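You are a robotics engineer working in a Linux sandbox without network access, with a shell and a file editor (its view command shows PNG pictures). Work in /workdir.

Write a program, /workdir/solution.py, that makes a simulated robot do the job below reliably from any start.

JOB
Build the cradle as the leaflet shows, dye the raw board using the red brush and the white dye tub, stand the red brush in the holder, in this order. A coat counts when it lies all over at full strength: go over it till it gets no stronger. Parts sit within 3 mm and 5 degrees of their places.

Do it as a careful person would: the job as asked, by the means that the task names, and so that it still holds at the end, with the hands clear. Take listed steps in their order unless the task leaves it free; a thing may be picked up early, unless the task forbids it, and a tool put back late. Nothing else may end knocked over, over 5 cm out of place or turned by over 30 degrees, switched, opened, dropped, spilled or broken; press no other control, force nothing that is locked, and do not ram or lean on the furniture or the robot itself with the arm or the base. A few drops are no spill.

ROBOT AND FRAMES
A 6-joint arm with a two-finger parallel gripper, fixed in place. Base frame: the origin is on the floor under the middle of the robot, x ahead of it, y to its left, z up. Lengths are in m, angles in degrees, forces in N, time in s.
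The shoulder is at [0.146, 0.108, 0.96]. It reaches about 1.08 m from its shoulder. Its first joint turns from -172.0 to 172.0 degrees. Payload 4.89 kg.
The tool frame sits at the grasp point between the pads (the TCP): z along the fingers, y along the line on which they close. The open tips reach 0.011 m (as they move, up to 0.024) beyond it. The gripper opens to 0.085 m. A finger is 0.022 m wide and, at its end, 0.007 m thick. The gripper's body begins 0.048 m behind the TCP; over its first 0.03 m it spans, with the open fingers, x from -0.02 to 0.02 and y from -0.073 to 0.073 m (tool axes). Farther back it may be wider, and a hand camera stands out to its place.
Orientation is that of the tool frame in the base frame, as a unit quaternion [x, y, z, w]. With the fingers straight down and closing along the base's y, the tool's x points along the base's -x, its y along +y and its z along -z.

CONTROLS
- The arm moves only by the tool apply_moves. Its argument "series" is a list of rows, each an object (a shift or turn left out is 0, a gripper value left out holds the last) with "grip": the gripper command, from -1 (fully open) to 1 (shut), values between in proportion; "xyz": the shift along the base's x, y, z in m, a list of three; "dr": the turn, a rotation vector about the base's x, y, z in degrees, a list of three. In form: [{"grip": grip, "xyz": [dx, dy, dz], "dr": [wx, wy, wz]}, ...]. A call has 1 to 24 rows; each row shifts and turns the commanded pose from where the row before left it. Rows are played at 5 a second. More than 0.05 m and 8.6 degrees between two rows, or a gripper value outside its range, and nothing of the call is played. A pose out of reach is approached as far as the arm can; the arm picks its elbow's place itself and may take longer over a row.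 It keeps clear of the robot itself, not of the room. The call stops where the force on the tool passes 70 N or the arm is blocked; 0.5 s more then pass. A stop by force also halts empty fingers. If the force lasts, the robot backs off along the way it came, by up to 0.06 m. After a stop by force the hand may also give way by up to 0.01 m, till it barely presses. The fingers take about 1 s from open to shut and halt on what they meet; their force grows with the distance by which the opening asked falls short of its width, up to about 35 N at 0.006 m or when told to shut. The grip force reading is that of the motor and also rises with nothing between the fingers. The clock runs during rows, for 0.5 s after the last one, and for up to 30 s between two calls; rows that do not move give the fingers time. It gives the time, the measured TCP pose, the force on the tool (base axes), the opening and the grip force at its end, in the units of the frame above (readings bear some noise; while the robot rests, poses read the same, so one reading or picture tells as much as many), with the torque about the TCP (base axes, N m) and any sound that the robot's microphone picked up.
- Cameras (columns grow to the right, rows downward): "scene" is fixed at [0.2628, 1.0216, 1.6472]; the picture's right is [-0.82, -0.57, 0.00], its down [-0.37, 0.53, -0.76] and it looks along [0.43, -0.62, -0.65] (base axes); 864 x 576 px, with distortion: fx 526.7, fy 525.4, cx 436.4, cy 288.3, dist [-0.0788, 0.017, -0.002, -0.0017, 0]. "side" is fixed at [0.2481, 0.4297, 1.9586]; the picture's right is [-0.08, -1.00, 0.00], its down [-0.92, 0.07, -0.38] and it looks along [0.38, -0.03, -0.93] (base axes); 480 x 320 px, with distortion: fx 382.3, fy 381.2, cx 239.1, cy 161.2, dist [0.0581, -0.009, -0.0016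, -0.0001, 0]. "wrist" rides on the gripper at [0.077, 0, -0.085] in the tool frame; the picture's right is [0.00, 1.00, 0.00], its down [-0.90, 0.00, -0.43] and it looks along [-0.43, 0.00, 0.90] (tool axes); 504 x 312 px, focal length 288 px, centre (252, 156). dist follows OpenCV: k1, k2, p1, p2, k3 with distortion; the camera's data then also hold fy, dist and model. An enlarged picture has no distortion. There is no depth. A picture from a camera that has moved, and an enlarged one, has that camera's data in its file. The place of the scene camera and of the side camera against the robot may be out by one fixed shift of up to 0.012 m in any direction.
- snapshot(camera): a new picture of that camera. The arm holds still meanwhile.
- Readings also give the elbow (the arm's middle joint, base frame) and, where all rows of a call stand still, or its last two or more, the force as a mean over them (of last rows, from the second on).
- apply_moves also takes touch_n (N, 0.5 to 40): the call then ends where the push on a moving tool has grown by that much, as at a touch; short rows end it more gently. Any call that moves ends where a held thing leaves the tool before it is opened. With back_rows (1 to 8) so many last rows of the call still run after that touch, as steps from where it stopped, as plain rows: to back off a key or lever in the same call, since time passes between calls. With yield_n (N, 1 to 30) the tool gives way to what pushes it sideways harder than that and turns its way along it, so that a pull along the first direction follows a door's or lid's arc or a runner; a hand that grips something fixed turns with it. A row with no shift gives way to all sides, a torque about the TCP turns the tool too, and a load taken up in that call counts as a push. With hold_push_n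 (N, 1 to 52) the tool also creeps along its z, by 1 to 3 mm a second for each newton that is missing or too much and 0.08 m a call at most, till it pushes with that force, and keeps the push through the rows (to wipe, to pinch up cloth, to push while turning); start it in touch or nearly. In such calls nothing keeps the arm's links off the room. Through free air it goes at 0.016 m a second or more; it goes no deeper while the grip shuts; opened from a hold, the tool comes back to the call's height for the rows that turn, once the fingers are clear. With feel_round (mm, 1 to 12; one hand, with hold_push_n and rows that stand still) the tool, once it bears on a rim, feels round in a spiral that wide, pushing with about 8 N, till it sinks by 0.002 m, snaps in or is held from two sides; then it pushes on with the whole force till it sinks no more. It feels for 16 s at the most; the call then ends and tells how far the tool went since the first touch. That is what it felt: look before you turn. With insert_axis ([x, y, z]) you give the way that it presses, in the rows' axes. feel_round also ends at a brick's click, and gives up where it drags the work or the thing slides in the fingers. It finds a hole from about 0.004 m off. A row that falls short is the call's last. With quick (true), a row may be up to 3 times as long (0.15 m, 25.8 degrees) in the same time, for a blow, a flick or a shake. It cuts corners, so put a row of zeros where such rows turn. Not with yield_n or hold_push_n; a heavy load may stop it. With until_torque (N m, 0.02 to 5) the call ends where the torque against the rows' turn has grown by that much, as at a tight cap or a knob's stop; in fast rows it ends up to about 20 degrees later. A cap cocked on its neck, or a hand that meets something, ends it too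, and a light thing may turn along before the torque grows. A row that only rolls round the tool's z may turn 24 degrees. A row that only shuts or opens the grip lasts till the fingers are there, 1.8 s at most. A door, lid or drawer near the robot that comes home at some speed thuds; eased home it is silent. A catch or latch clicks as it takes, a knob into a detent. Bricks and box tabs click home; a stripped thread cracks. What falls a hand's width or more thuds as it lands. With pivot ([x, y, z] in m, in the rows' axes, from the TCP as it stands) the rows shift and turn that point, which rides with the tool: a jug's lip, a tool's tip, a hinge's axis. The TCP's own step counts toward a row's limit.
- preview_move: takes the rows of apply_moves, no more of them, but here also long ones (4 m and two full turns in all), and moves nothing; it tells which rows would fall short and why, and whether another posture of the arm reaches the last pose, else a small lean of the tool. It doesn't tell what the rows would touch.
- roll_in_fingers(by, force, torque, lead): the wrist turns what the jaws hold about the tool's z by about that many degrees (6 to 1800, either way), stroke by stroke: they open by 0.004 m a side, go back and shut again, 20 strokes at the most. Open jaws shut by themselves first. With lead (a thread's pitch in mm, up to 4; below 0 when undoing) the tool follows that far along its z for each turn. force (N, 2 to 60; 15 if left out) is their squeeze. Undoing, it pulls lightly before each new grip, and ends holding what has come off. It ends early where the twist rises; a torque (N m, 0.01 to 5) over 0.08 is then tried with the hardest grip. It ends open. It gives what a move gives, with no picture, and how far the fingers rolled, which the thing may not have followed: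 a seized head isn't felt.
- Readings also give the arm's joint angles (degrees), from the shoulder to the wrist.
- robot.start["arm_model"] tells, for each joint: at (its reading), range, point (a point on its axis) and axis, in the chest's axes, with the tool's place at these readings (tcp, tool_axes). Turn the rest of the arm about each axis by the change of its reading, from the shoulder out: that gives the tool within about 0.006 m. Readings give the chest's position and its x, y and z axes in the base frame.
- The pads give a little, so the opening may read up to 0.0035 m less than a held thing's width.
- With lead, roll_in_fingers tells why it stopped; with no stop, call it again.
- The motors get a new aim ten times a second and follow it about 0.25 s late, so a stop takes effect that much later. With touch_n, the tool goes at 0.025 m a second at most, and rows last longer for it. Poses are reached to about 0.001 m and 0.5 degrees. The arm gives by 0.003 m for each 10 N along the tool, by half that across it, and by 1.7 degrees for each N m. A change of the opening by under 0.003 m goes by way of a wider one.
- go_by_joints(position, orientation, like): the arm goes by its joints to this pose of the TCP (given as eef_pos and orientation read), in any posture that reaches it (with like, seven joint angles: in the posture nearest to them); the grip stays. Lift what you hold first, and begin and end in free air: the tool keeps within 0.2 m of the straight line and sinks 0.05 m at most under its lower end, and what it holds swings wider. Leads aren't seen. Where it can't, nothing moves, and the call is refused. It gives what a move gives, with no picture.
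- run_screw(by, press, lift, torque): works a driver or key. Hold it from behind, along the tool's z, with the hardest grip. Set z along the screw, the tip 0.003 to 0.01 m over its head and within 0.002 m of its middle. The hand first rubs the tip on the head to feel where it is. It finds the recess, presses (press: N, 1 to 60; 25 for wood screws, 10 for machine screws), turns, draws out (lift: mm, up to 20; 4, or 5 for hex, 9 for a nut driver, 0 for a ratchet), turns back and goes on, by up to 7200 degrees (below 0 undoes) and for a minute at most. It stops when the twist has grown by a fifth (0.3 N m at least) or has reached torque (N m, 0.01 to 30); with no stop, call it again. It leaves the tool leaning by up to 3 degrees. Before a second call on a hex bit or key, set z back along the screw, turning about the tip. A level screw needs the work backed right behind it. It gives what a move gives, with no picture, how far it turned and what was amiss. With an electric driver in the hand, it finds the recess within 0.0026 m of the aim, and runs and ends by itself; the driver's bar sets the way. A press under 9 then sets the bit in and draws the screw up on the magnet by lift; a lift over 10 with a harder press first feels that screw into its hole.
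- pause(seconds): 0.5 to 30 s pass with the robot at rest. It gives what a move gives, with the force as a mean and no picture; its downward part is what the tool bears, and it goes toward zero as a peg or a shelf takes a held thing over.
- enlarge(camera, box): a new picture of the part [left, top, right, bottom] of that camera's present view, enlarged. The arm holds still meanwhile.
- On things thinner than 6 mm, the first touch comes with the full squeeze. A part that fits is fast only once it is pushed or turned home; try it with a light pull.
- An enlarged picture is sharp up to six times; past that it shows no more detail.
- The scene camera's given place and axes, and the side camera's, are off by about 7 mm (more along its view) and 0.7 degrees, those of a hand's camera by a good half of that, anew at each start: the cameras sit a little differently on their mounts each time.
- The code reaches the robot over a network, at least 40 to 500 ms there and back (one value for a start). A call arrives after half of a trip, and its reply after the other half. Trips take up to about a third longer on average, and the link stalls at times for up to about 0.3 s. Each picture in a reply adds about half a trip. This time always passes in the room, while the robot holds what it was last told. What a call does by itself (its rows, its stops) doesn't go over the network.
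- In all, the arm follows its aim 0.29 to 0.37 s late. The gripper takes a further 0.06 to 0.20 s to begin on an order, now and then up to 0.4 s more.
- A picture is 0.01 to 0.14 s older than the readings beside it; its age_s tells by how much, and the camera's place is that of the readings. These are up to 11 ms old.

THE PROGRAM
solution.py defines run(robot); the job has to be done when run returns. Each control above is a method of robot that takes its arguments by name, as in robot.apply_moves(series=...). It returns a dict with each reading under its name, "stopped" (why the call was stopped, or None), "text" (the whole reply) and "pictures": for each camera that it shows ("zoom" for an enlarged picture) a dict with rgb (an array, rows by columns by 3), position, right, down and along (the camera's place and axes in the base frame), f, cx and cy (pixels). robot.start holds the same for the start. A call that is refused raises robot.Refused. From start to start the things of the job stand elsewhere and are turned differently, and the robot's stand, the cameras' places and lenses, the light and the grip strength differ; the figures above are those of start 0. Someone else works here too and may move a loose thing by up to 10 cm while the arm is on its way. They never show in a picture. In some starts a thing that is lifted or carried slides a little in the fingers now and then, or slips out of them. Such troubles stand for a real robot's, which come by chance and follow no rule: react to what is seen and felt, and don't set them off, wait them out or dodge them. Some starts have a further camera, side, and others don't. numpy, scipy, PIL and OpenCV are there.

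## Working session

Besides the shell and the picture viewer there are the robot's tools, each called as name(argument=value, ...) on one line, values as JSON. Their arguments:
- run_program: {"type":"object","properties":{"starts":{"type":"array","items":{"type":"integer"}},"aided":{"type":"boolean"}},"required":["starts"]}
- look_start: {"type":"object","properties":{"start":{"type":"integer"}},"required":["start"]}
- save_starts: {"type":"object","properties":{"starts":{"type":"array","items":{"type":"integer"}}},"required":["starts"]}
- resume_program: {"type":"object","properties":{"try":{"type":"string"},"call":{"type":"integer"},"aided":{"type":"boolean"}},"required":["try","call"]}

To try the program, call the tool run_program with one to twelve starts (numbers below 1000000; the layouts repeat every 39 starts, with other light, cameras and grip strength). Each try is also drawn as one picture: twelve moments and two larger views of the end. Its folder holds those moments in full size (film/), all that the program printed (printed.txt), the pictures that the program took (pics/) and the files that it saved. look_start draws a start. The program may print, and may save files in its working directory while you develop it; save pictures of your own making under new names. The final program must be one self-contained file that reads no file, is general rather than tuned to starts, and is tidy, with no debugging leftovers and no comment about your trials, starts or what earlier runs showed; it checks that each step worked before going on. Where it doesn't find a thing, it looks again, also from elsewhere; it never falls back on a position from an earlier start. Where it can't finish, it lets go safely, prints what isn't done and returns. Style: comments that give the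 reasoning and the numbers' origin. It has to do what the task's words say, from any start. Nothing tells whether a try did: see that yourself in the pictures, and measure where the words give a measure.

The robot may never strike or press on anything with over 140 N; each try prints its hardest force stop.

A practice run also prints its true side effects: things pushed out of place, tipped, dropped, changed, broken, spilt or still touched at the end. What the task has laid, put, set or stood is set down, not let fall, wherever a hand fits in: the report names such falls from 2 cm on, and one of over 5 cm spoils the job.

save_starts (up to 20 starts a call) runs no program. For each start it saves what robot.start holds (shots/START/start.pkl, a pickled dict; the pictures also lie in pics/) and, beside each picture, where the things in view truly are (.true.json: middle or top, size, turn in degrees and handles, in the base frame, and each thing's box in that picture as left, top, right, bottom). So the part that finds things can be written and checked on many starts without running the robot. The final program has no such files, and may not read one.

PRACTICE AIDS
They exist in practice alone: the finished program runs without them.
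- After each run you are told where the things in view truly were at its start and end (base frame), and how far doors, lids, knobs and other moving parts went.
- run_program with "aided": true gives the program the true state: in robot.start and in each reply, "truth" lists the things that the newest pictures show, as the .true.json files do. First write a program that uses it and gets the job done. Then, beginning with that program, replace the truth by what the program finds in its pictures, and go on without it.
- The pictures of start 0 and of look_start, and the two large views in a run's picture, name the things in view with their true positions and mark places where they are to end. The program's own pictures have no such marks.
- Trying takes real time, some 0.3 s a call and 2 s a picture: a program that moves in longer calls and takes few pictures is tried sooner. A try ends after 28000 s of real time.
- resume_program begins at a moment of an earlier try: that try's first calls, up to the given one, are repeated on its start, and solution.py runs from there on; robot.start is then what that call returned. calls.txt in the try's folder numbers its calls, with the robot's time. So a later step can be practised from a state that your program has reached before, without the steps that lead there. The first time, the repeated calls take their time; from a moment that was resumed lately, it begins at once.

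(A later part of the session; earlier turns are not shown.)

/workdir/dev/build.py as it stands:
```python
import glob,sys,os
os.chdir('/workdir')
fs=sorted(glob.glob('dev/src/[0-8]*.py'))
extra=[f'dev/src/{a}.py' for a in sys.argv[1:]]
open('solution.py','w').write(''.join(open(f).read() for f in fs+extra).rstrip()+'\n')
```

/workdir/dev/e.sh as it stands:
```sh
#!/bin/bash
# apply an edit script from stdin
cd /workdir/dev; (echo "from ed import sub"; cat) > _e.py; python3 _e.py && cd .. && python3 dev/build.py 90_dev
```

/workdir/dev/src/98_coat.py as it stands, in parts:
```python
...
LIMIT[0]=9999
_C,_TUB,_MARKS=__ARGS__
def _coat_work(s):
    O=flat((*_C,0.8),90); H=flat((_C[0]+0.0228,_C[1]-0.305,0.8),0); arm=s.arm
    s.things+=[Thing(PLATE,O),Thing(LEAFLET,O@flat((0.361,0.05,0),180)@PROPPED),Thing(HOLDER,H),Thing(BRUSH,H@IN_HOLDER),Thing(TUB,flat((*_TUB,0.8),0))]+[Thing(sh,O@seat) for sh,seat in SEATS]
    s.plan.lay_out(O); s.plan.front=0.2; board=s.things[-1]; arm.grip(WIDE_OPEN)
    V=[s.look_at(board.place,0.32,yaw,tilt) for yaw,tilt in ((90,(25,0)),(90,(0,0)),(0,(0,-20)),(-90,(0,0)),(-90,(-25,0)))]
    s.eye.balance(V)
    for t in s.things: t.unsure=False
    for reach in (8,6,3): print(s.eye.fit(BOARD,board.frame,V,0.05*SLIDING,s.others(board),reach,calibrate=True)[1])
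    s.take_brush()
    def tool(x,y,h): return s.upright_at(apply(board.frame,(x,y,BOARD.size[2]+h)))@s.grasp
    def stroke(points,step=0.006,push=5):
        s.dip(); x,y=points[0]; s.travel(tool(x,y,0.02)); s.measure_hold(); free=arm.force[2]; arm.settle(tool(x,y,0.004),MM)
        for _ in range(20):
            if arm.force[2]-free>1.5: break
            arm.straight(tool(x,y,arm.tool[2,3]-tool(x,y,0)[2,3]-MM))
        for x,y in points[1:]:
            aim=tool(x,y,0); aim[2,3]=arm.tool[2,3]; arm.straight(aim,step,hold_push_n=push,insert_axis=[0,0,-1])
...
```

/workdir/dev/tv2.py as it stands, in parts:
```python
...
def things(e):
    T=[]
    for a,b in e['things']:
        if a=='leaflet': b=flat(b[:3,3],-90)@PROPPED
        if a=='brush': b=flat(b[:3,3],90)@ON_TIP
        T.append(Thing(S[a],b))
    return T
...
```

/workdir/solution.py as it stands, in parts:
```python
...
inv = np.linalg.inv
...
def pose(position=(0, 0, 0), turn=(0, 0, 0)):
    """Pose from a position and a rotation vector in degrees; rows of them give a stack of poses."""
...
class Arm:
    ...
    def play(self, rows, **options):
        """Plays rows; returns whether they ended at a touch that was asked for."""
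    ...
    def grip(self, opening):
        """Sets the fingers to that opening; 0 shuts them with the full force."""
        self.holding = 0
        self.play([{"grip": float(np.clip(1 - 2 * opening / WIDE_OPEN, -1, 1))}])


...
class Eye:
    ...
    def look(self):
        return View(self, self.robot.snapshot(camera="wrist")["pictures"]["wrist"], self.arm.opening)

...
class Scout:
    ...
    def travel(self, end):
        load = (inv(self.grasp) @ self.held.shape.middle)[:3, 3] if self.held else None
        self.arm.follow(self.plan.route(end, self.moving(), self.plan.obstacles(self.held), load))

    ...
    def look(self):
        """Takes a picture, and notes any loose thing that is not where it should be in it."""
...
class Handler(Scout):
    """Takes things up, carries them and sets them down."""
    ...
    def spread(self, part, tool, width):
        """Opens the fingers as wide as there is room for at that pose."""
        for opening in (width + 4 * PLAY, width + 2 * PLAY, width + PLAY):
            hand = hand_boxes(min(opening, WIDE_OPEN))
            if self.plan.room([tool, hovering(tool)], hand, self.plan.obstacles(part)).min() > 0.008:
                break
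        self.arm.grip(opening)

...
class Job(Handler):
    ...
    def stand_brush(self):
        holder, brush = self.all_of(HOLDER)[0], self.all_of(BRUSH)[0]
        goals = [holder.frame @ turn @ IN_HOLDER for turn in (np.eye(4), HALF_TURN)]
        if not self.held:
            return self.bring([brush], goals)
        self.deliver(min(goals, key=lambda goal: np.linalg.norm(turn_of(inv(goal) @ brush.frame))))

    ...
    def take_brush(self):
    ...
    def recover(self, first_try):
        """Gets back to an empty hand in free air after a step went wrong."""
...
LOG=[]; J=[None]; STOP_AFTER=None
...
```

View /workdir/dev/s.png

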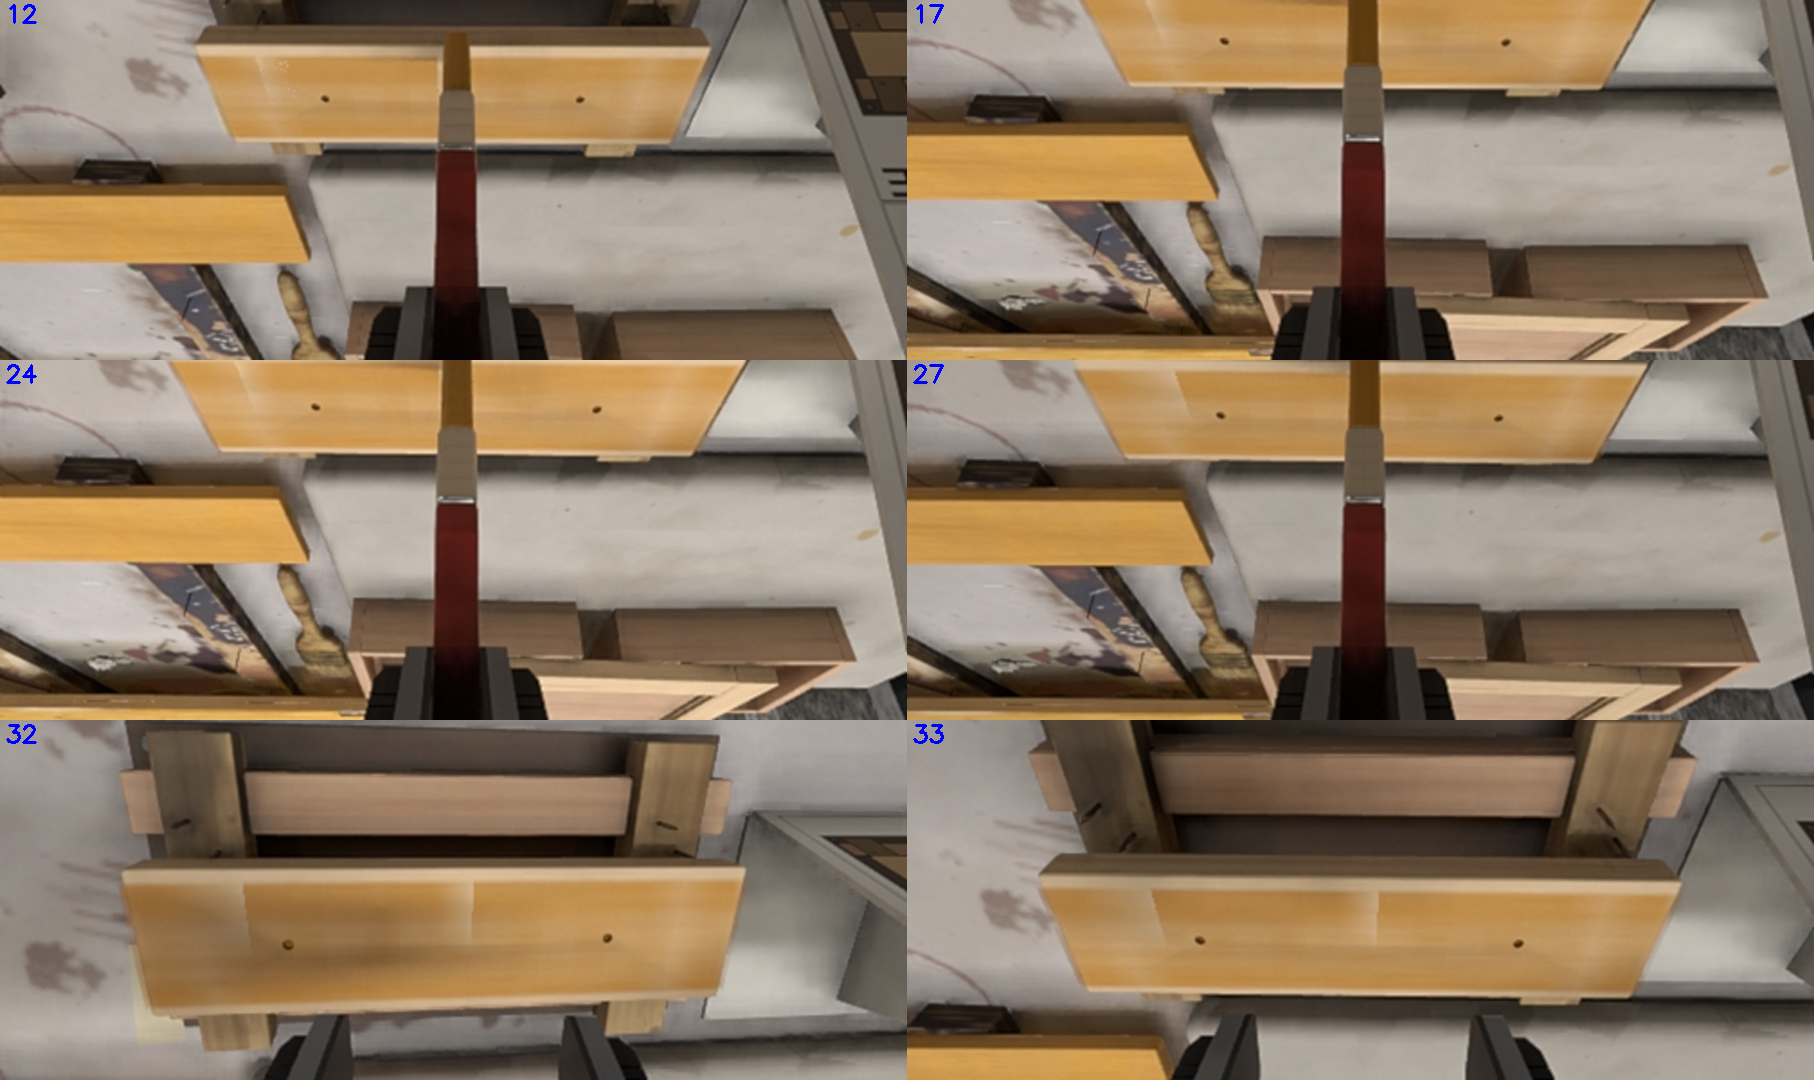

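```bash
cd /workdir; python3 - <<'EOF'
s=open('dev/src/98_coat.py').read()
head=s[:s.index('    s.take_brush()')]
open('dev/src/98_lean.py','w').write(head+'''    brush=s.things[3]; MODE=[0]; _lg=Handler.let_go
    def where(tag):
        s.eye.look(); b=[x for x in LOG[-1]['truth'] if x['name']=='red brush'][0]
        print('LEAN',MODE[0],tag,((np.array(b['centre'])-H[:3,3])*1000).round(),b['tilt'],'F',arm.force,'open',arm.opening)
    def lg(self):
        where('held')
        if MODE[0]%2:
            arm.grip(arm.opening+0.004); arm.play([{}]*5); where('eased')
        _lg(self); where('free')
    Handler.let_go=lg
    for k in range(10):
        MODE[0]=k
        try: s.take_brush(); s.travel(pose((0,0.04,0))@arm.tool); s.stand_brush()
        except Trouble as e: print('T',e); s.recover(True)
    return []
Job.work=_coat_work
''')
EOF
python3 dev/build.py 90_dev 98_lean; sed -i 's/__ARGS__/(0.8552,0.29),(0.868,-0.128),()/' solution.py; python3 -c "import solution"
```

```text
(no output)
```

resume_program(try="048_start35", call=479, aided=true)

```text
start 35: the program ran to its end; ended at 2312 s after 741 calls; force stops 0; side effects: none; picture: runs/050_start35/film.png
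truly, at the start (base frame, m): notched bearer middle [0.714, 0.602, 0.812], turned -96.0 degrees; short nail bar middle [0.699, 0.032, 0.818], turned -9.0 degrees; notched bearer middle [0.783, 0.626, 0.812], turned -89.0 degrees; short nail bar middle [0.791, 0.068, 0.818], turned 10.0 degrees; raw board middle [0.714, 0.291, 0.808], turned -92.0 degrees; red brush middle [0.878, -0.015, 0.886], turned -90.0 degrees; white dye tub middle [0.868, -0.128, 0.828], turned 51.0 degrees; holder top [0.878, -0.015, 0.804], turned -90.0 degrees
truly, at the end (base frame, m): notched bearer middle [0.897, 0.29, 0.821], turned -90.0 degrees; short nail bar middle [0.855, 0.385, 0.838], turned -90.0 degrees; notched bearer middle [0.813, 0.29, 0.821], turned -90.0 degrees; short nail bar middle [0.855, 0.194, 0.838], turned -90.0 degrees; raw board middle [0.855, 0.289, 0.864], turned -90.0 degrees; red brush middle [0.879, -0.016, 0.886], turned -90.0 degrees; white dye tub middle [0.868, -0.128, 0.828], turned 51.0 degrees; holder top [0.878, -0.015, 0.804], turned -90.0 degrees
Done: cradle built, board dyed, brush in its holder. | setbacks 0
```

```bash
cd /workdir; grep -E "LEAN|^T |pressed|Error" runs/050_start35/log.txt | cut -c1-150
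```

```text
   pressed left -0.4 off [0.1 0.2] F [-0.62 -0.75  5.91]
LEAN 0 held [-1.  0. 87.] 1 F [-0.62 -0.75  5.91] open 0.012
LEAN 0 free [ 0.  0. 86.] 0 F [-0.01 -0.11  0.04] open 0.0519
   pressed left -0.1 off [ 0.5 -0.3] F [ 0.52 -0.55  4.09]
LEAN 1 held [ 0.  0. 87.] 1 F [ 0.52 -0.55  4.09] open 0.0119
LEAN 1 eased [ 1. -1. 86.] 0 F [-0.02  0.06 -0.14] open 0.0159
LEAN 1 free [ 1. -1. 86.] 0 F [-0.26  0.12  0.26] open 0.0559
   pressed left 0.8 off [-0.3 -0. ] F [0.1  0.19 5.43]
LEAN 2 held [-1.  0. 87.] 1 F [0.1  0.19 5.43] open 0.0121
LEAN 2 free [ 0.  0. 86.] 0 F [-0.03 -0.17 -0.29] open 0.0521
   pressed left 0.5 off [-0.4 -0.7] F [-0.3  -0.26  3.47]
LEAN 3 held [-1. -1. 87.] 1 F [-0.3  -0.26  3.47] open 0.0121
LEAN 3 eased [ 0. -1. 86.] 0 F [0.19 0.14 0.  ] open 0.0159
LEAN 3 free [ 0. -1. 86.] 0 F [ 0.15 -0.23 -0.08] open 0.0558
   pressed left 0.1 off [-0.1  0.4] F [0.39 1.04 3.52]
LEAN 4 held [-1.  0. 87.] 1 F [0.39 1.04 3.52] open 0.012
LEAN 4 free [ 0.  0. 86.] 0 F [-0.14  0.03  0.14] open 0.0521
   pressed left 0.1 off [-0.1 -0.3] F [-0.34  0.21  3.97]
LEAN 5 held [-1.  0. 87.] 1 F [-0.34  0.21  3.97] open 0.0121
LEAN 5 eased [ 0.  0. 86.] 0 F [-0.09  0.08  0.22] open 0.0164
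LEAN 5 free [ 0.  0. 86.] 0 F [0.09 0.33 0.11] open 0.0559
   pressed left 0.3 off [ 0.1 -0.6] F [0.11 0.29 3.24]
LEAN 6 held [-1. -1. 86.] 0 F [0.11 0.29 3.24] open 0.012
LEAN 6 free [ 0. -4. 86.] 3 F [-0.23  0.23  0.14] open 0.0524
   pressed left 0.5 off [-0.2 -0. ] F [-0.49 -0.38  3.99]
LEAN 7 held [-1. -1. 87.] 1 F [-0.49 -0.38  3.99] open 0.012
LEAN 7 eased [ 0. -1. 86.] 0 F [ 0.09  0.11 -0.07] open 0.0161
LEAN 7 free [ 0. -1. 86.] 0 F [-0.1  -0.06  0.31] open 0.0558
   pressed left 0.0 off [-0.2 -0.2] F [-0.87 -0.46  3.23]
LEAN 8 held [-1.  0. 87.] 1 F [-0.87 -0.46  3.23] open 0.0118
LEAN 8 free [ 0.  0. 86.] 0 F [ 0.17 -0.08  0.11] open 0.0514
   pressed left 0.4 off [ 0.3 -0.4] F [-0.84  0.77  3.61]
LEAN 9 held [ 0. -1. 87.] 0 F [-0.84  0.77  3.61] open 0.0122
LEAN 9 eased [ 1. -1. 86.] 0 F [-0.09  0.01  0.05] open 0.0158
LEAN 9 free [ 1. -1. 86.] 0 F [ 0.07 -0.04  0.09] open 0.0559
```

```bash
cd /workdir; dev/e.sh <<'EOF'
sub('60', """        arm, part, tool = self.arm, self.held, self.arm.tool
        part.frame, part.fell, self.held = tool @ inv(self.grasp), False, None
        self.spread(part, tool, arm.opening)
""", """        arm, part, tool, width = self.arm, self.held, self.arm.tool, self.arm.opening
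        part.frame, part.fell, self.held = tool @ inv(self.grasp), False, None
        if abs(part.frame[2, 0]) > 0.9:  # what stands on end first comes to rest between pads 2 mm away
            arm.grip(width + 0.004)
            arm.play([{}] * 5)
        self.spread(part, tool, width)
""")
EOF
python3 dev/build.py; python3 -c "import solution"; awk 'length>120' solution.py | wc -l; diff dev/solution_048.py solution.py; python3 -c "print([n%39 for n in (1000,1001,1002,1003,1004,1006,1007,1009,1011,1013)])"
```

```text
0
1438c1438
<         arm, part, tool = self.arm, self.held, self.arm.tool
---
>         arm, part, tool, width = self.arm, self.held, self.arm.tool, self.arm.opening
1440c1440,1443
<         self.spread(part, tool, arm.opening)
---
>         if abs(part.frame[2, 0]) > 0.9:  # what stands on end first comes to rest between pads 2 mm away
>             arm.grip(width + 0.004)
>             arm.play([{}] * 5)
>         self.spread(part, tool, width)
[25, 26, 27, 28, 29, 31, 32, 34, 36, 38]
```

run_program(starts=[37,38,1000,1001,1002,1003,1004,1006,1007,1009,1011,1013])

```text
start 37: the program ran to its end; ended at 816 s after 405 calls; force stops 0; side effects: none; picture: runs/051_start37/film.png
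truly, at the start (base frame, m): notched bearer middle [0.759, 0.415, 0.812], turned -94.0 degrees; short nail bar middle [0.758, -0.076, 0.818], turned 176.0 degrees; notched bearer middle [0.812, 0.488, 0.812], turned -89.0 degrees; short nail bar middle [0.87, -0.203, 0.818], turned 82.0 degrees; raw board middle [0.764, 0.15, 0.808], turned -81.0 degrees; red brush middle [0.928, -0.115, 0.886], turned -90.0 degrees; white dye tub middle [0.902, -0.029, 0.828], turned -58.0 degrees; holder top [0.928, -0.115, 0.804], turned -90.0 degrees
truly, at the end (base frame, m): notched bearer middle [0.947, 0.19, 0.821], turned -90.0 degrees; short nail bar middle [0.904, 0.285, 0.838], turned -90.0 degrees; notched bearer middle [0.863, 0.189, 0.821], turned -90.0 degrees; short nail bar middle [0.906, 0.094, 0.838], turned -90.0 degrees; raw board middle [0.905, 0.189, 0.864], turned -90.0 degrees; red brush middle [0.928, -0.115, 0.886], turned -90.0 degrees; white dye tub middle [0.902, -0.029, 0.828], turned -58.0 degrees; holder top [0.928, -0.115, 0.804], turned -90.0 degrees
Done: cradle built, board dyed, brush in its holder.

start 38: the program ran to its end; ended at 790 s after 423 calls; force stops 0; side effects: none; picture: runs/051_start38/film.png
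truly, at the start (base frame, m): notched bearer middle [0.755, 0.466, 0.812], turned -88.0 degrees; short nail bar middle [0.789, -0.063, 0.818], turned 165.0 degrees; notched bearer middle [0.807, 0.482, 0.812], turned -92.0 degrees; short nail bar middle [0.865, -0.18, 0.818], turned -178.0 degrees; raw board middle [0.763, 0.186, 0.808], turned -91.0 degrees; red brush middle [0.928, -0.115, 0.886], turned -90.0 degrees; white dye tub middle [0.937, -0.018, 0.828], turned -105.0 degrees; holder top [0.928, -0.115, 0.804], turned -90.0 degrees
truly, at the end (base frame, m): notched bearer middle [0.863, 0.19, 0.821], turned -90.0 degrees; short nail bar middle [0.906, 0.285, 0.838], turned -90.0 degrees; notched bearer middle [0.947, 0.19, 0.821], turned -90.0 degrees; short nail bar middle [0.905, 0.095, 0.838], turned -90.0 degrees; raw board middle [0.905, 0.191, 0.864], turned -90.0 degrees; red brush middle [0.928, -0.115, 0.886], turned -90.0 degrees; white dye tub middle [0.937, -0.018, 0.828], turned -105.0 degrees; holder top [0.928, -0.115, 0.804], turned -90.0 degrees
Done: cradle built, board dyed, brush in its holder.

start 1000: the program ran to its end; ended at 784 s after 425 calls; force stops 0; side effects: none; picture: runs/051_start1000/film.png
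truly, at the start (base frame, m): notched bearer middle [0.606, 0.583, 0.812], turned -90.0 degrees; short nail bar middle [0.596, 0.094, 0.818], turned 3.0 degrees; notched bearer middle [0.666, 0.565, 0.812], turned -87.0 degrees; short nail bar middle [0.658, 0.09, 0.818], turned -171.0 degrees; raw board middle [0.62, 0.298, 0.808], turned -84.0 degrees; red brush middle [0.778, -0.015, 0.886], turned -90.0 degrees; white dye tub middle [0.778, 0.084, 0.828], turned -158.0 degrees; holder top [0.778, -0.015, 0.804], turned -90.0 degrees
truly, at the end (base frame, m): notched bearer middle [0.797, 0.29, 0.821], turned -90.0 degrees; short nail bar middle [0.756, 0.385, 0.838], turned -90.0 degrees; notched bearer middle [0.713, 0.29, 0.821], turned -90.0 degrees; short nail bar middle [0.754, 0.194, 0.838], turned -90.0 degrees; raw board middle [0.755, 0.29, 0.864], turned -90.0 degrees; red brush middle [0.778, -0.016, 0.886], turned -90.0 degrees; white dye tub middle [0.778, 0.084, 0.828], turned -158.0 degrees; holder top [0.778, -0.015, 0.804], turned -90.0 degrees
Done: cradle built, board dyed, brush in its holder.

start 1001: the program ran to its end; ended at 853 s after 410 calls; force stops 0; side effects: none; picture: runs/051_start1001/film.png
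truly, at the start (base frame, m): notched bearer middle [0.652, 0.437, 0.812], turned -86.0 degrees; short nail bar middle [0.659, -0.129, 0.818], turned 177.0 degrees; notched bearer middle [0.715, 0.454, 0.812], turned -93.0 degrees; short nail bar middle [0.802, -0.278, 0.818], turned 122.0 degrees; raw board middle [0.683, 0.115, 0.808], turned -87.0 degrees; red brush middle [0.828, -0.165, 0.886], turned -90.0 degrees; white dye tub middle [0.797, -0.081, 0.828], turned 113.0 degrees; holder top [0.828, -0.165, 0.804], turned -90.0 degrees
truly, at the end (base frame, m): notched bearer middle [0.847, 0.139, 0.821], turned -90.0 degrees; short nail bar middle [0.805, 0.235, 0.838], turned -90.0 degrees; notched bearer middle [0.763, 0.139, 0.821], turned -90.0 degrees; short nail bar middle [0.805, 0.044, 0.838], turned -90.0 degrees; raw board middle [0.805, 0.14, 0.864], turned -90.0 degrees; red brush middle [0.828, -0.166, 0.886], turned -89.0 degrees; white dye tub middle [0.797, -0.081, 0.828], turned 113.0 degrees; holder top [0.828, -0.165, 0.804], turned -90.0 degrees
Done: cradle built, board dyed, brush in its holder.

start 1002: the program ran to its end; ended at 793 s after 430 calls; force stops 0; side effects: none; picture: runs/051_start1002/film.png
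truly, at the start (base frame, m): notched bearer middle [0.605, 0.514, 0.812], turned -90.0 degrees; short nail bar middle [0.711, -0.15, 0.818], turned 42.0 degrees; notched bearer middle [0.657, 0.546, 0.812], turned -92.0 degrees; short nail bar middle [0.679, 0.021, 0.818], turned -175.0 degrees; raw board middle [0.608, 0.222, 0.808], turned 83.0 degrees; red brush middle [0.778, -0.065, 0.886], turned -90.0 degrees; white dye tub middle [0.78, 0.042, 0.828], turned -110.0 degrees; holder top [0.778, -0.065, 0.804], turned -90.0 degrees
truly, at the end (base frame, m): notched bearer middle [0.713, 0.24, 0.821], turned -90.0 degrees; short nail bar middle [0.756, 0.335, 0.838], turned -90.0 degrees; notched bearer middle [0.797, 0.24, 0.821], turned -90.0 degrees; short nail bar middle [0.755, 0.144, 0.838], turned -90.0 degrees; raw board middle [0.755, 0.239, 0.864], turned 90.0 degrees; red brush middle [0.778, -0.065, 0.886], turned -90.0 degrees; white dye tub middle [0.78, 0.042, 0.828], turned -110.0 degrees; holder top [0.778, -0.065, 0.804], turned -90.0 degrees
Setback: the bearer is not where it was
Done: cradle built, board dyed, brush in its holder.

start 1003: the program ran to its end; ended at 751 s after 418 calls; force stops 0; side effects: none; picture: runs/051_start1003/film.png
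truly, at the start (base frame, m): notched bearer middle [0.653, 0.501, 0.812], turned -90.0 degrees; short nail bar middle [0.647, -0.068, 0.818], turned 4.0 degrees; notched bearer middle [0.713, 0.522, 0.812], turned -88.0 degrees; short nail bar middle [0.717, -0.074, 0.818], turned -4.0 degrees; raw board middle [0.68, 0.164, 0.808], turned -89.0 degrees; red brush middle [0.828, -0.115, 0.886], turned -90.0 degrees; white dye tub middle [0.839, -0.015, 0.828], turned -32.0 degrees; holder top [0.828, -0.115, 0.804], turned -90.0 degrees
truly, at the end (base frame, m): notched bearer middle [0.847, 0.19, 0.821], turned -90.0 degrees; short nail bar middle [0.805, 0.095, 0.838], turned -90.0 degrees; notched bearer middle [0.763, 0.19, 0.821], turned -90.0 degrees; short nail bar middle [0.806, 0.286, 0.838], turned -90.0 degrees; raw board middle [0.806, 0.189, 0.864], turned -90.0 degrees; red brush middle [0.827, -0.115, 0.886], turned -90.0 degrees; white dye tub middle [0.839, -0.015, 0.828], turned -32.0 degrees; holder top [0.828, -0.115, 0.804], turned -90.0 degrees
Done: cradle built, board dyed, brush in its holder.

start 1004: the program ran to its end; ended at 707 s after 261 calls; force stops 0; side effects: none; picture: runs/051_start1004/film.png
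truly, at the start (base frame, m): notched bearer middle [0.668, 0.597, 0.812], turned -90.0 degrees; short nail bar middle [0.77, -0.138, 0.818], turned -110.0 degrees; notched bearer middle [0.713, 0.6, 0.812], turned -92.0 degrees; short nail bar middle [0.697, -0.015, 0.818], turned 149.0 degrees; raw board middle [0.666, 0.304, 0.808], turned -91.0 degrees; red brush middle [0.828, -0.015, 0.886], turned -90.0 degrees; white dye tub middle [0.836, 0.088, 0.828], turned 158.0 degrees; holder top [0.828, -0.015, 0.804], turned -90.0 degrees
truly, at the end (base frame, m): notched bearer middle [0.651, 0.61, 0.812], turned -93.0 degrees; short nail bar middle [0.77, -0.138, 0.818], turned -110.0 degrees; notched bearer middle [0.718, 0.586, 0.812], turned -87.0 degrees; short nail bar middle [0.697, -0.015, 0.818], turned 149.0 degrees; raw board middle [0.666, 0.304, 0.808], turned -91.0 degrees; red brush middle [0.828, -0.015, 0.886], turned -90.0 degrees; white dye tub middle [0.836, 0.088, 0.828], turned 158.0 degrees; holder top [0.828, -0.015, 0.804], turned -90.0 degrees
Setback: the bearer is not where it was
Setback: the bearer lies otherwise than was planned for
Setback: the bearer lies otherwise than was planned for
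Setback: the bearer lies otherwise than was planned for
Setback: the fingers had no room around the bearer
Setback: the bearer lies otherwise than was planned for
Setback: the bearer is not where it was
Setback: the bearer is not where it was
Setback: the bearer lies otherwise than was planned for
Setback: the bearer is not where it was
Setback: the bearer lies otherwise than was planned for
Setback: the bearer is not where it was
Setback: the bearer lies otherwise than was planned for
Setback: the fingers had no room around the bearer
Setback: the bearer lies otherwise than was planned for
Not done: the cradle is not complete; the coat is not known to be at full strength

start 1006: the program ran to its end; ended at 759 s after 398 calls; force stops 0; side effects: none; picture: runs/051_start1006/film.png
truly, at the start (base frame, m): notched bearer middle [0.603, 0.591, 0.812], turned 92.0 degrees; short nail bar middle [0.722, -0.138, 0.818], turned -79.0 degrees; notched bearer middle [0.665, 0.563, 0.812], turned -98.0 degrees; short nail bar middle [0.625, -0.005, 0.818], turned 22.0 degrees; raw board middle [0.635, 0.205, 0.808], turned -90.0 degrees; red brush middle [0.778, -0.065, 0.886], turned -90.0 degrees; white dye tub middle [0.74, 0.025, 0.828], turned -156.0 degrees; holder top [0.778, -0.065, 0.804], turned -90.0 degrees
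truly, at the end (base frame, m): notched bearer middle [0.797, 0.24, 0.821], turned 90.0 degrees; short nail bar middle [0.754, 0.336, 0.838], turned -90.0 degrees; notched bearer middle [0.713, 0.24, 0.821], turned -90.0 degrees; short nail bar middle [0.755, 0.145, 0.838], turned -90.0 degrees; raw board middle [0.755, 0.24, 0.864], turned -90.0 degrees; red brush middle [0.778, -0.065, 0.886], turned -89.0 degrees; white dye tub middle [0.74, 0.025, 0.828], turned -156.0 degrees; holder top [0.778, -0.065, 0.804], turned -90.0 degrees
Done: cradle built, board dyed, brush in its holder.

start 1007: the program ran to its end; ended at 825 s after 460 calls; force stops 0; side effects: none; picture: runs/051_start1007/film.png
truly, at the start (base frame, m): notched bearer middle [0.675, 0.588, 0.812], turned -93.0 degrees; short nail bar middle [0.691, 0.045, 0.818], turned -1.0 degrees; notched bearer middle [0.756, 0.633, 0.812], turned 74.0 degrees; short nail bar middle [0.742, 0.058, 0.818], turned 3.0 degrees; raw board middle [0.721, 0.285, 0.808], turned -88.0 degrees; red brush middle [0.878, -0.015, 0.886], turned -90.0 degrees; white dye tub middle [0.854, 0.091, 0.828], turned -24.0 degrees; holder top [0.878, -0.015, 0.804], turned -90.0 degrees
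truly, at the end (base frame, m): notched bearer middle [0.897, 0.29, 0.821], turned -90.0 degrees; short nail bar middle [0.855, 0.386, 0.838], turned -90.0 degrees; notched bearer middle [0.813, 0.29, 0.821], turned 90.0 degrees; short nail bar middle [0.855, 0.195, 0.838], turned -90.0 degrees; raw board middle [0.855, 0.29, 0.864], turned -90.0 degrees; red brush middle [0.878, -0.014, 0.886], turned -89.0 degrees; white dye tub middle [0.854, 0.091, 0.828], turned -24.0 degrees; holder top [0.878, -0.015, 0.804], turned -90.0 degrees
Setback: it slipped out of the fingers
Setback: the nail bar is not where it was
Done: cradle built, board dyed, brush in its holder.

start 1009: the program ran to its end; ended at 838 s after 413 calls; force stops 0; side effects: none; picture: runs/051_start1009/film.png
truly, at the start (base frame, m): notched bearer middle [0.589, 0.532, 0.812], turned -91.0 degrees; short nail bar middle [0.656, -0.139, 0.818], turned -73.0 degrees; notched bearer middle [0.637, 0.515, 0.812], turned -90.0 degrees; short nail bar middle [0.616, 0.03, 0.818], turned 27.0 degrees; raw board middle [0.618, 0.237, 0.808], turned -90.0 degrees; red brush middle [0.778, -0.065, 0.886], turned -90.0 degrees; white dye tub middle [0.742, 0.05, 0.828], turned 164.0 degrees; holder top [0.778, -0.065, 0.804], turned -90.0 degrees
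truly, at the end (base frame, m): notched bearer middle [0.713, 0.24, 0.821], turned -90.0 degrees; short nail bar middle [0.756, 0.335, 0.838], turned -90.0 degrees; notched bearer middle [0.797, 0.24, 0.821], turned -90.0 degrees; short nail bar middle [0.755, 0.145, 0.838], turned -90.0 degrees; raw board middle [0.755, 0.24, 0.864], turned -90.0 degrees; red brush middle [0.778, -0.066, 0.886], turned -90.0 degrees; white dye tub middle [0.742, 0.05, 0.828], turned 164.0 degrees; holder top [0.778, -0.065, 0.804], turned -90.0 degrees
Done: cradle built, board dyed, brush in its holder.

start 1011: the program ran to its end; ended at 763 s after 425 calls; force stops 0; side effects: none; picture: runs/051_start1011/film.png
truly, at the start (base frame, m): notched bearer middle [0.641, 0.501, 0.812], turned -93.0 degrees; short nail bar middle [0.663, -0.025, 0.818], turned 179.0 degrees; notched bearer middle [0.699, 0.489, 0.812], turned -89.0 degrees; short nail bar middle [0.72, -0.194, 0.818], turned 88.0 degrees; raw board middle [0.657, 0.196, 0.808], turned -92.0 degrees; red brush middle [0.828, -0.115, 0.886], turned -90.0 degrees; white dye tub middle [0.791, -0.009, 0.828], turned 160.0 degrees; holder top [0.828, -0.115, 0.804], turned -90.0 degrees
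truly, at the end (base frame, m): notched bearer middle [0.763, 0.19, 0.821], turned -90.0 degrees; short nail bar middle [0.805, 0.285, 0.838], turned -90.0 degrees; notched bearer middle [0.847, 0.19, 0.821], turned -90.0 degrees; short nail bar middle [0.805, 0.095, 0.838], turned -90.0 degrees; raw board middle [0.805, 0.191, 0.864], turned -90.0 degrees; red brush middle [0.828, -0.116, 0.886], turned -90.0 degrees; white dye tub middle [0.791, -0.009, 0.828], turned 160.0 degrees; holder top [0.828, -0.115, 0.804], turned -90.0 degrees
Setback: the nail bar lies otherwise than was planned for
Done: cradle built, board dyed, brush in its holder.

start 1013: the program ran to its end; ended at 815 s after 448 calls; force stops 0; side effects: none; picture: runs/051_start1013/film.png
truly, at the start (base frame, m): notched bearer middle [0.755, 0.466, 0.812], turned -88.0 degrees; short nail bar middle [0.789, -0.063, 0.818], turned 165.0 degrees; notched bearer middle [0.807, 0.481, 0.812], turned -92.0 degrees; short nail bar middle [0.865, -0.18, 0.818], turned -178.0 degrees; raw board middle [0.763, 0.186, 0.808], turned -91.0 degrees; red brush middle [0.928, -0.115, 0.886], turned -90.0 degrees; white dye tub middle [0.937, -0.018, 0.828], turned -105.0 degrees; holder top [0.928, -0.115, 0.804], turned -90.0 degrees
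truly, at the end (base frame, m): notched bearer middle [0.863, 0.189, 0.821], turned -90.0 degrees; short nail bar middle [0.905, 0.285, 0.838], turned -90.0 degrees; notched bearer middle [0.947, 0.19, 0.821], turned -90.0 degrees; short nail bar middle [0.905, 0.094, 0.838], turned -90.0 degrees; raw board middle [0.906, 0.188, 0.864], turned -90.0 degrees; red brush middle [0.929, -0.115, 0.886], turned -90.0 degrees; white dye tub middle [0.937, -0.018, 0.828], turned -105.0 degrees; holder top [0.928, -0.115, 0.804], turned -90.0 degrees
Setback: it slipped out of the fingers
Done: cradle built, board dyed, brush in its holder.
```

```bash
cd /workdir; cp solution.py dev/solution_051.py; cp -r dev/src dev/src_bak_051; python3 - <<'EOF'
import glob,cv2,numpy as np
P=sorted(glob.glob('runs/051_start1004/pics/*wrist.png')); print(len(P))
ims=[]
for p in P[1:4]+P[9:22]:
    im=cv2.imread(p); cv2.putText(im,p.split('/')[-1][:3],(5,22),0,0.8,(255,0,0),2); ims.append(im)
cv2.imwrite('dev/s.png',np.vstack([np.hstack(ims[i:i+4]) for i in range(0,16,4)]))
EOF
```

```text
88
```

View /workdir/dev/s.png

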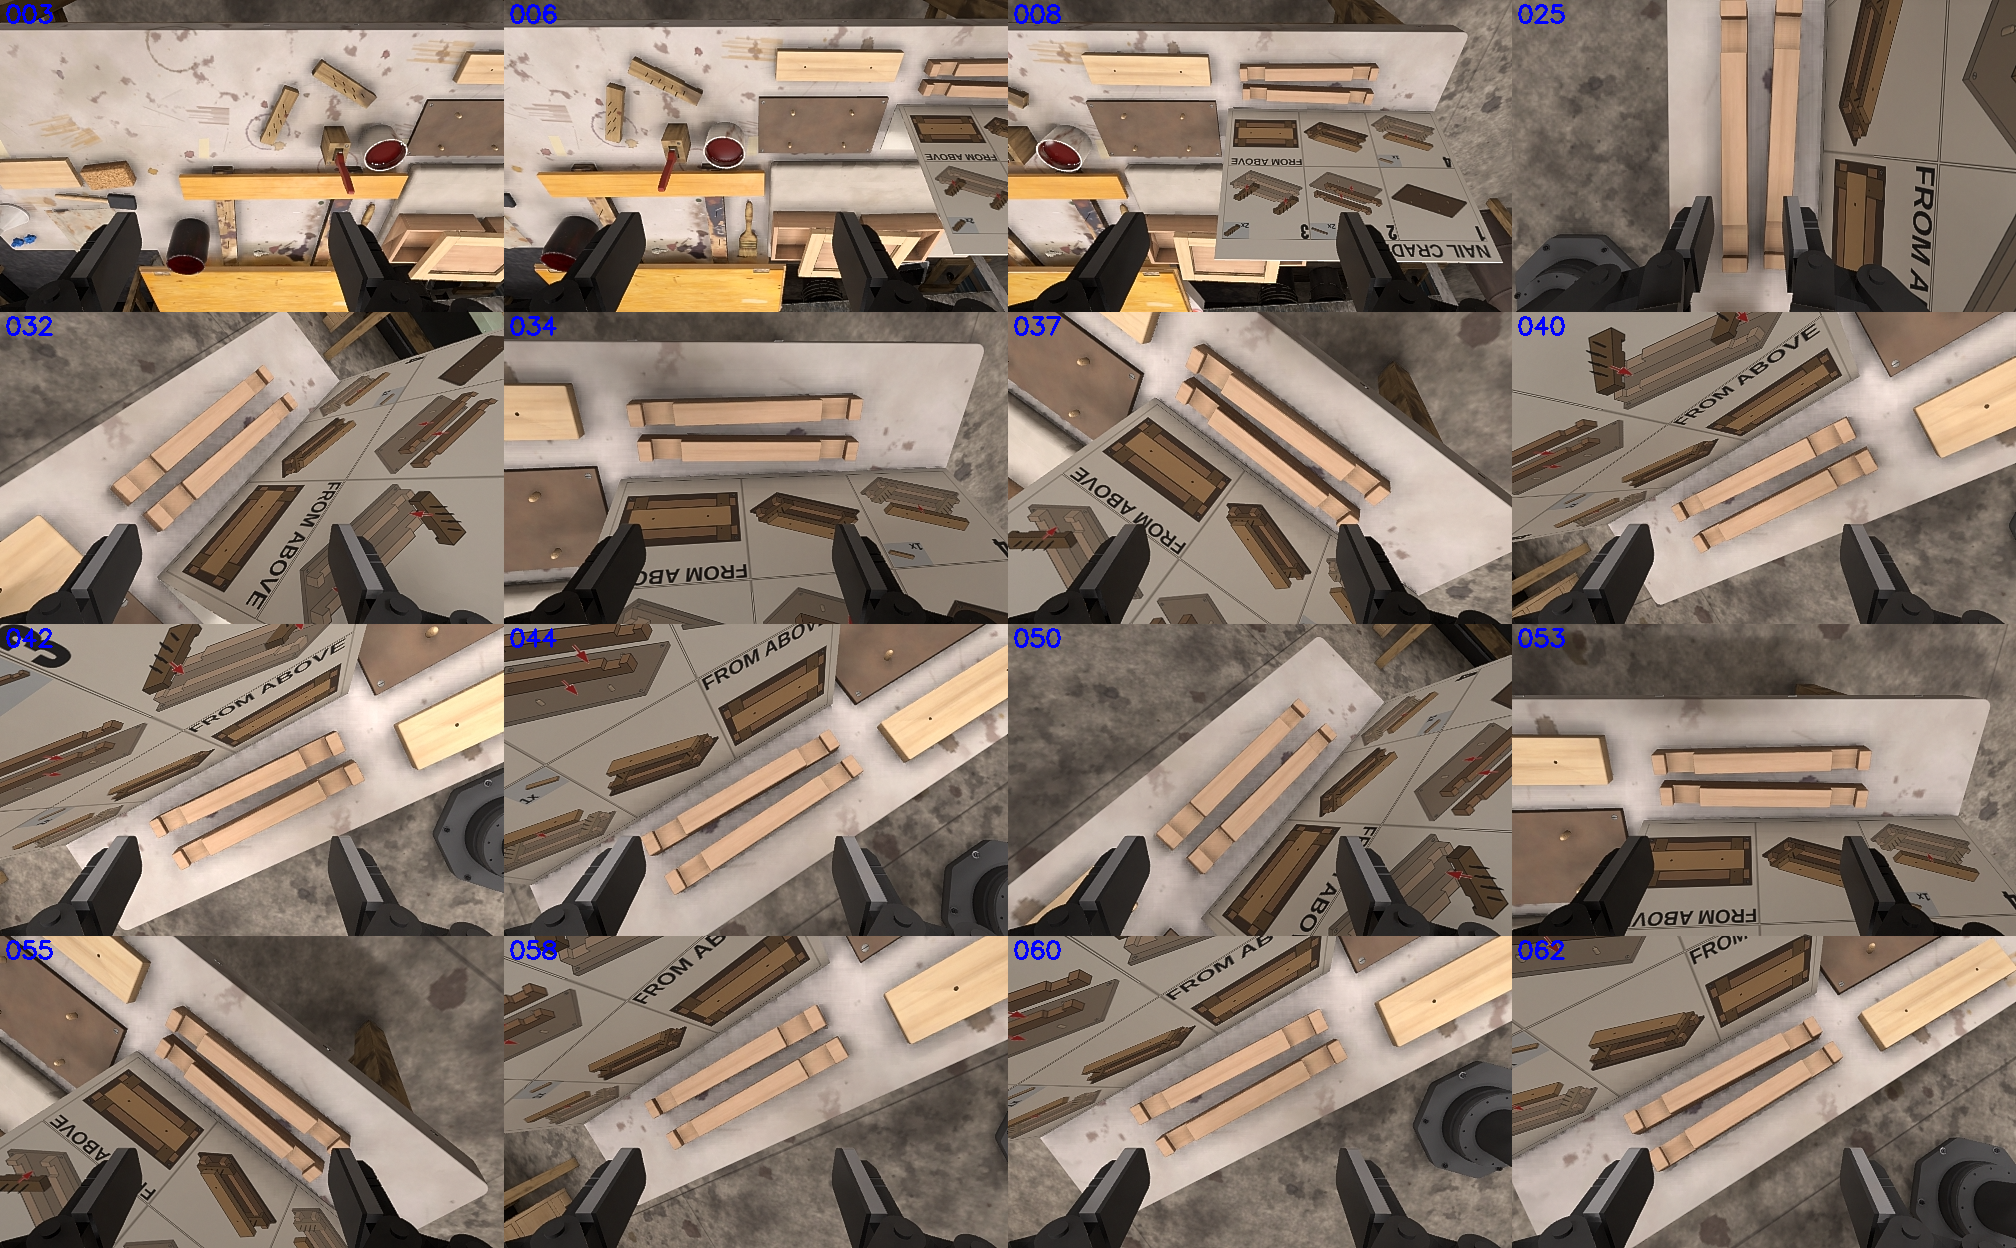

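```bash
cd /workdir && ls dev dev/src && wc -l dev/src/*.py && cat runs/051_start1004/printed.txt | head -60
```

```text
dev:
_e.py
_e_old.py
_rest.py
ba.py
bad23_1.pkl
bad23_2.pkl
bad_brush0.pkl
bad_part0.pkl
base0.py
base1.py
build.py
cache
coat.py
cols.py
dims.py
drop.sh
e.sh
ed.py
f61.npy
holds_new.pkl
holds_new2.pkl
holds_old.pkl
lay.py
lf.py
lg.py
m0.png
m12.png
m18.png
m2.py
m6.png
meas.py
mem.txt
mk.py
mm.sh
mont.py
nails.pkl
o1.txt
o2.txt
pc.py
pl.py
pr.sh
rb.py
rect.py
res.py
s.png
s1.png
s2.png
s23.png
sheet.py
sm.sh
solution_048.py
solution_051.py
src
src_bak_030
src_bak_041
src_bak_046
src_bak_051
t1.py
t10.py
t11.py
t12.py
t13.py
t14.py
t15.py
t16.py
t17.py
t18.py
t19.py
t2.py
t20.py
t21.py
t22.py
t23.py
t24.py
t25.py
t26.py
t27.py
t28.py
t29.py
t3.py
t30.py
t31.py
t32.py
t33.py
t34.py
t35.py
t36.py
t37.py
t38.py
t39.py
t4.py
t40.py
t5.py
t6.pkl
t6.py
t6a.pkl
t6b.pkl
t6s.py
t7.py
t8.py
t9.py
tb.py
tb2.py
tb3.py
tb4.py
tg.py
tl.py
tl2.py
tplan.py
ts.py
ts2.py
tv.py
tv2.py
tv3.py

dev/src:
10_geometry.py
20_shapes.py
30_arm.py
35_eye.py
40_plan.py
50_scout.py
60_hand.py
70_job.py
80_run.py
90_aided.py
90_dev.py
91_track.py
92_wander.py
93_brush.py
94_lane.py
95_offset.py
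96_drop.py
96_flip.py
97_first.py
97_jam.py
98_coat.py
98_lean.py
98_shallow.py
98_slide.py
98_tub.py
99_state.py
   112 dev/src/10_geometry.py
   121 dev/src/20_shapes.py
   152 dev/src/30_arm.py
   265 dev/src/35_eye.py
   333 dev/src/40_plan.py
   296 dev/src/50_scout.py
   231 dev/src/60_hand.py
   251 dev/src/70_job.py
    13 dev/src/80_run.py
   171 dev/src/90_aided.py
    69 dev/src/90_dev.py
    14 dev/src/91_track.py
     9 dev/src/92_wander.py
    29 dev/src/93_brush.py
     8 dev/src/94_lane.py
    13 dev/src/95_offset.py
    34 dev/src/96_drop.py
    20 dev/src/96_flip.py
    12 dev/src/97_first.py
    13 dev/src/97_jam.py
    36 dev/src/98_coat.py
    27 dev/src/98_lean.py
    30 dev/src/98_shallow.py
    31 dev/src/98_slide.py
    23 dev/src/98_tub.py
    13 dev/src/99_state.py
  2326 total
Setback: the bearer is not where it was
Setback: the bearer lies otherwise than was planned for
Setback: the bearer lies otherwise than was planned for
Setback: the bearer lies otherwise than was planned for
Setback: the fingers had no room around the bearer
Setback: the bearer lies otherwise than was planned for
Setback: the bearer is not where it was
Setback: the bearer is not where it was
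Setback: the bearer lies otherwise than was planned for
Setback: the bearer is not where it was
Setback: the bearer lies otherwise than was planned for
Setback: the bearer is not where it was
Setback: the bearer lies otherwise than was planned for
Setback: the fingers had no room around the bearer
Setback: the bearer lies otherwise than was planned for
Not done: the cradle is not complete; the coat is not known to be at full strength
```

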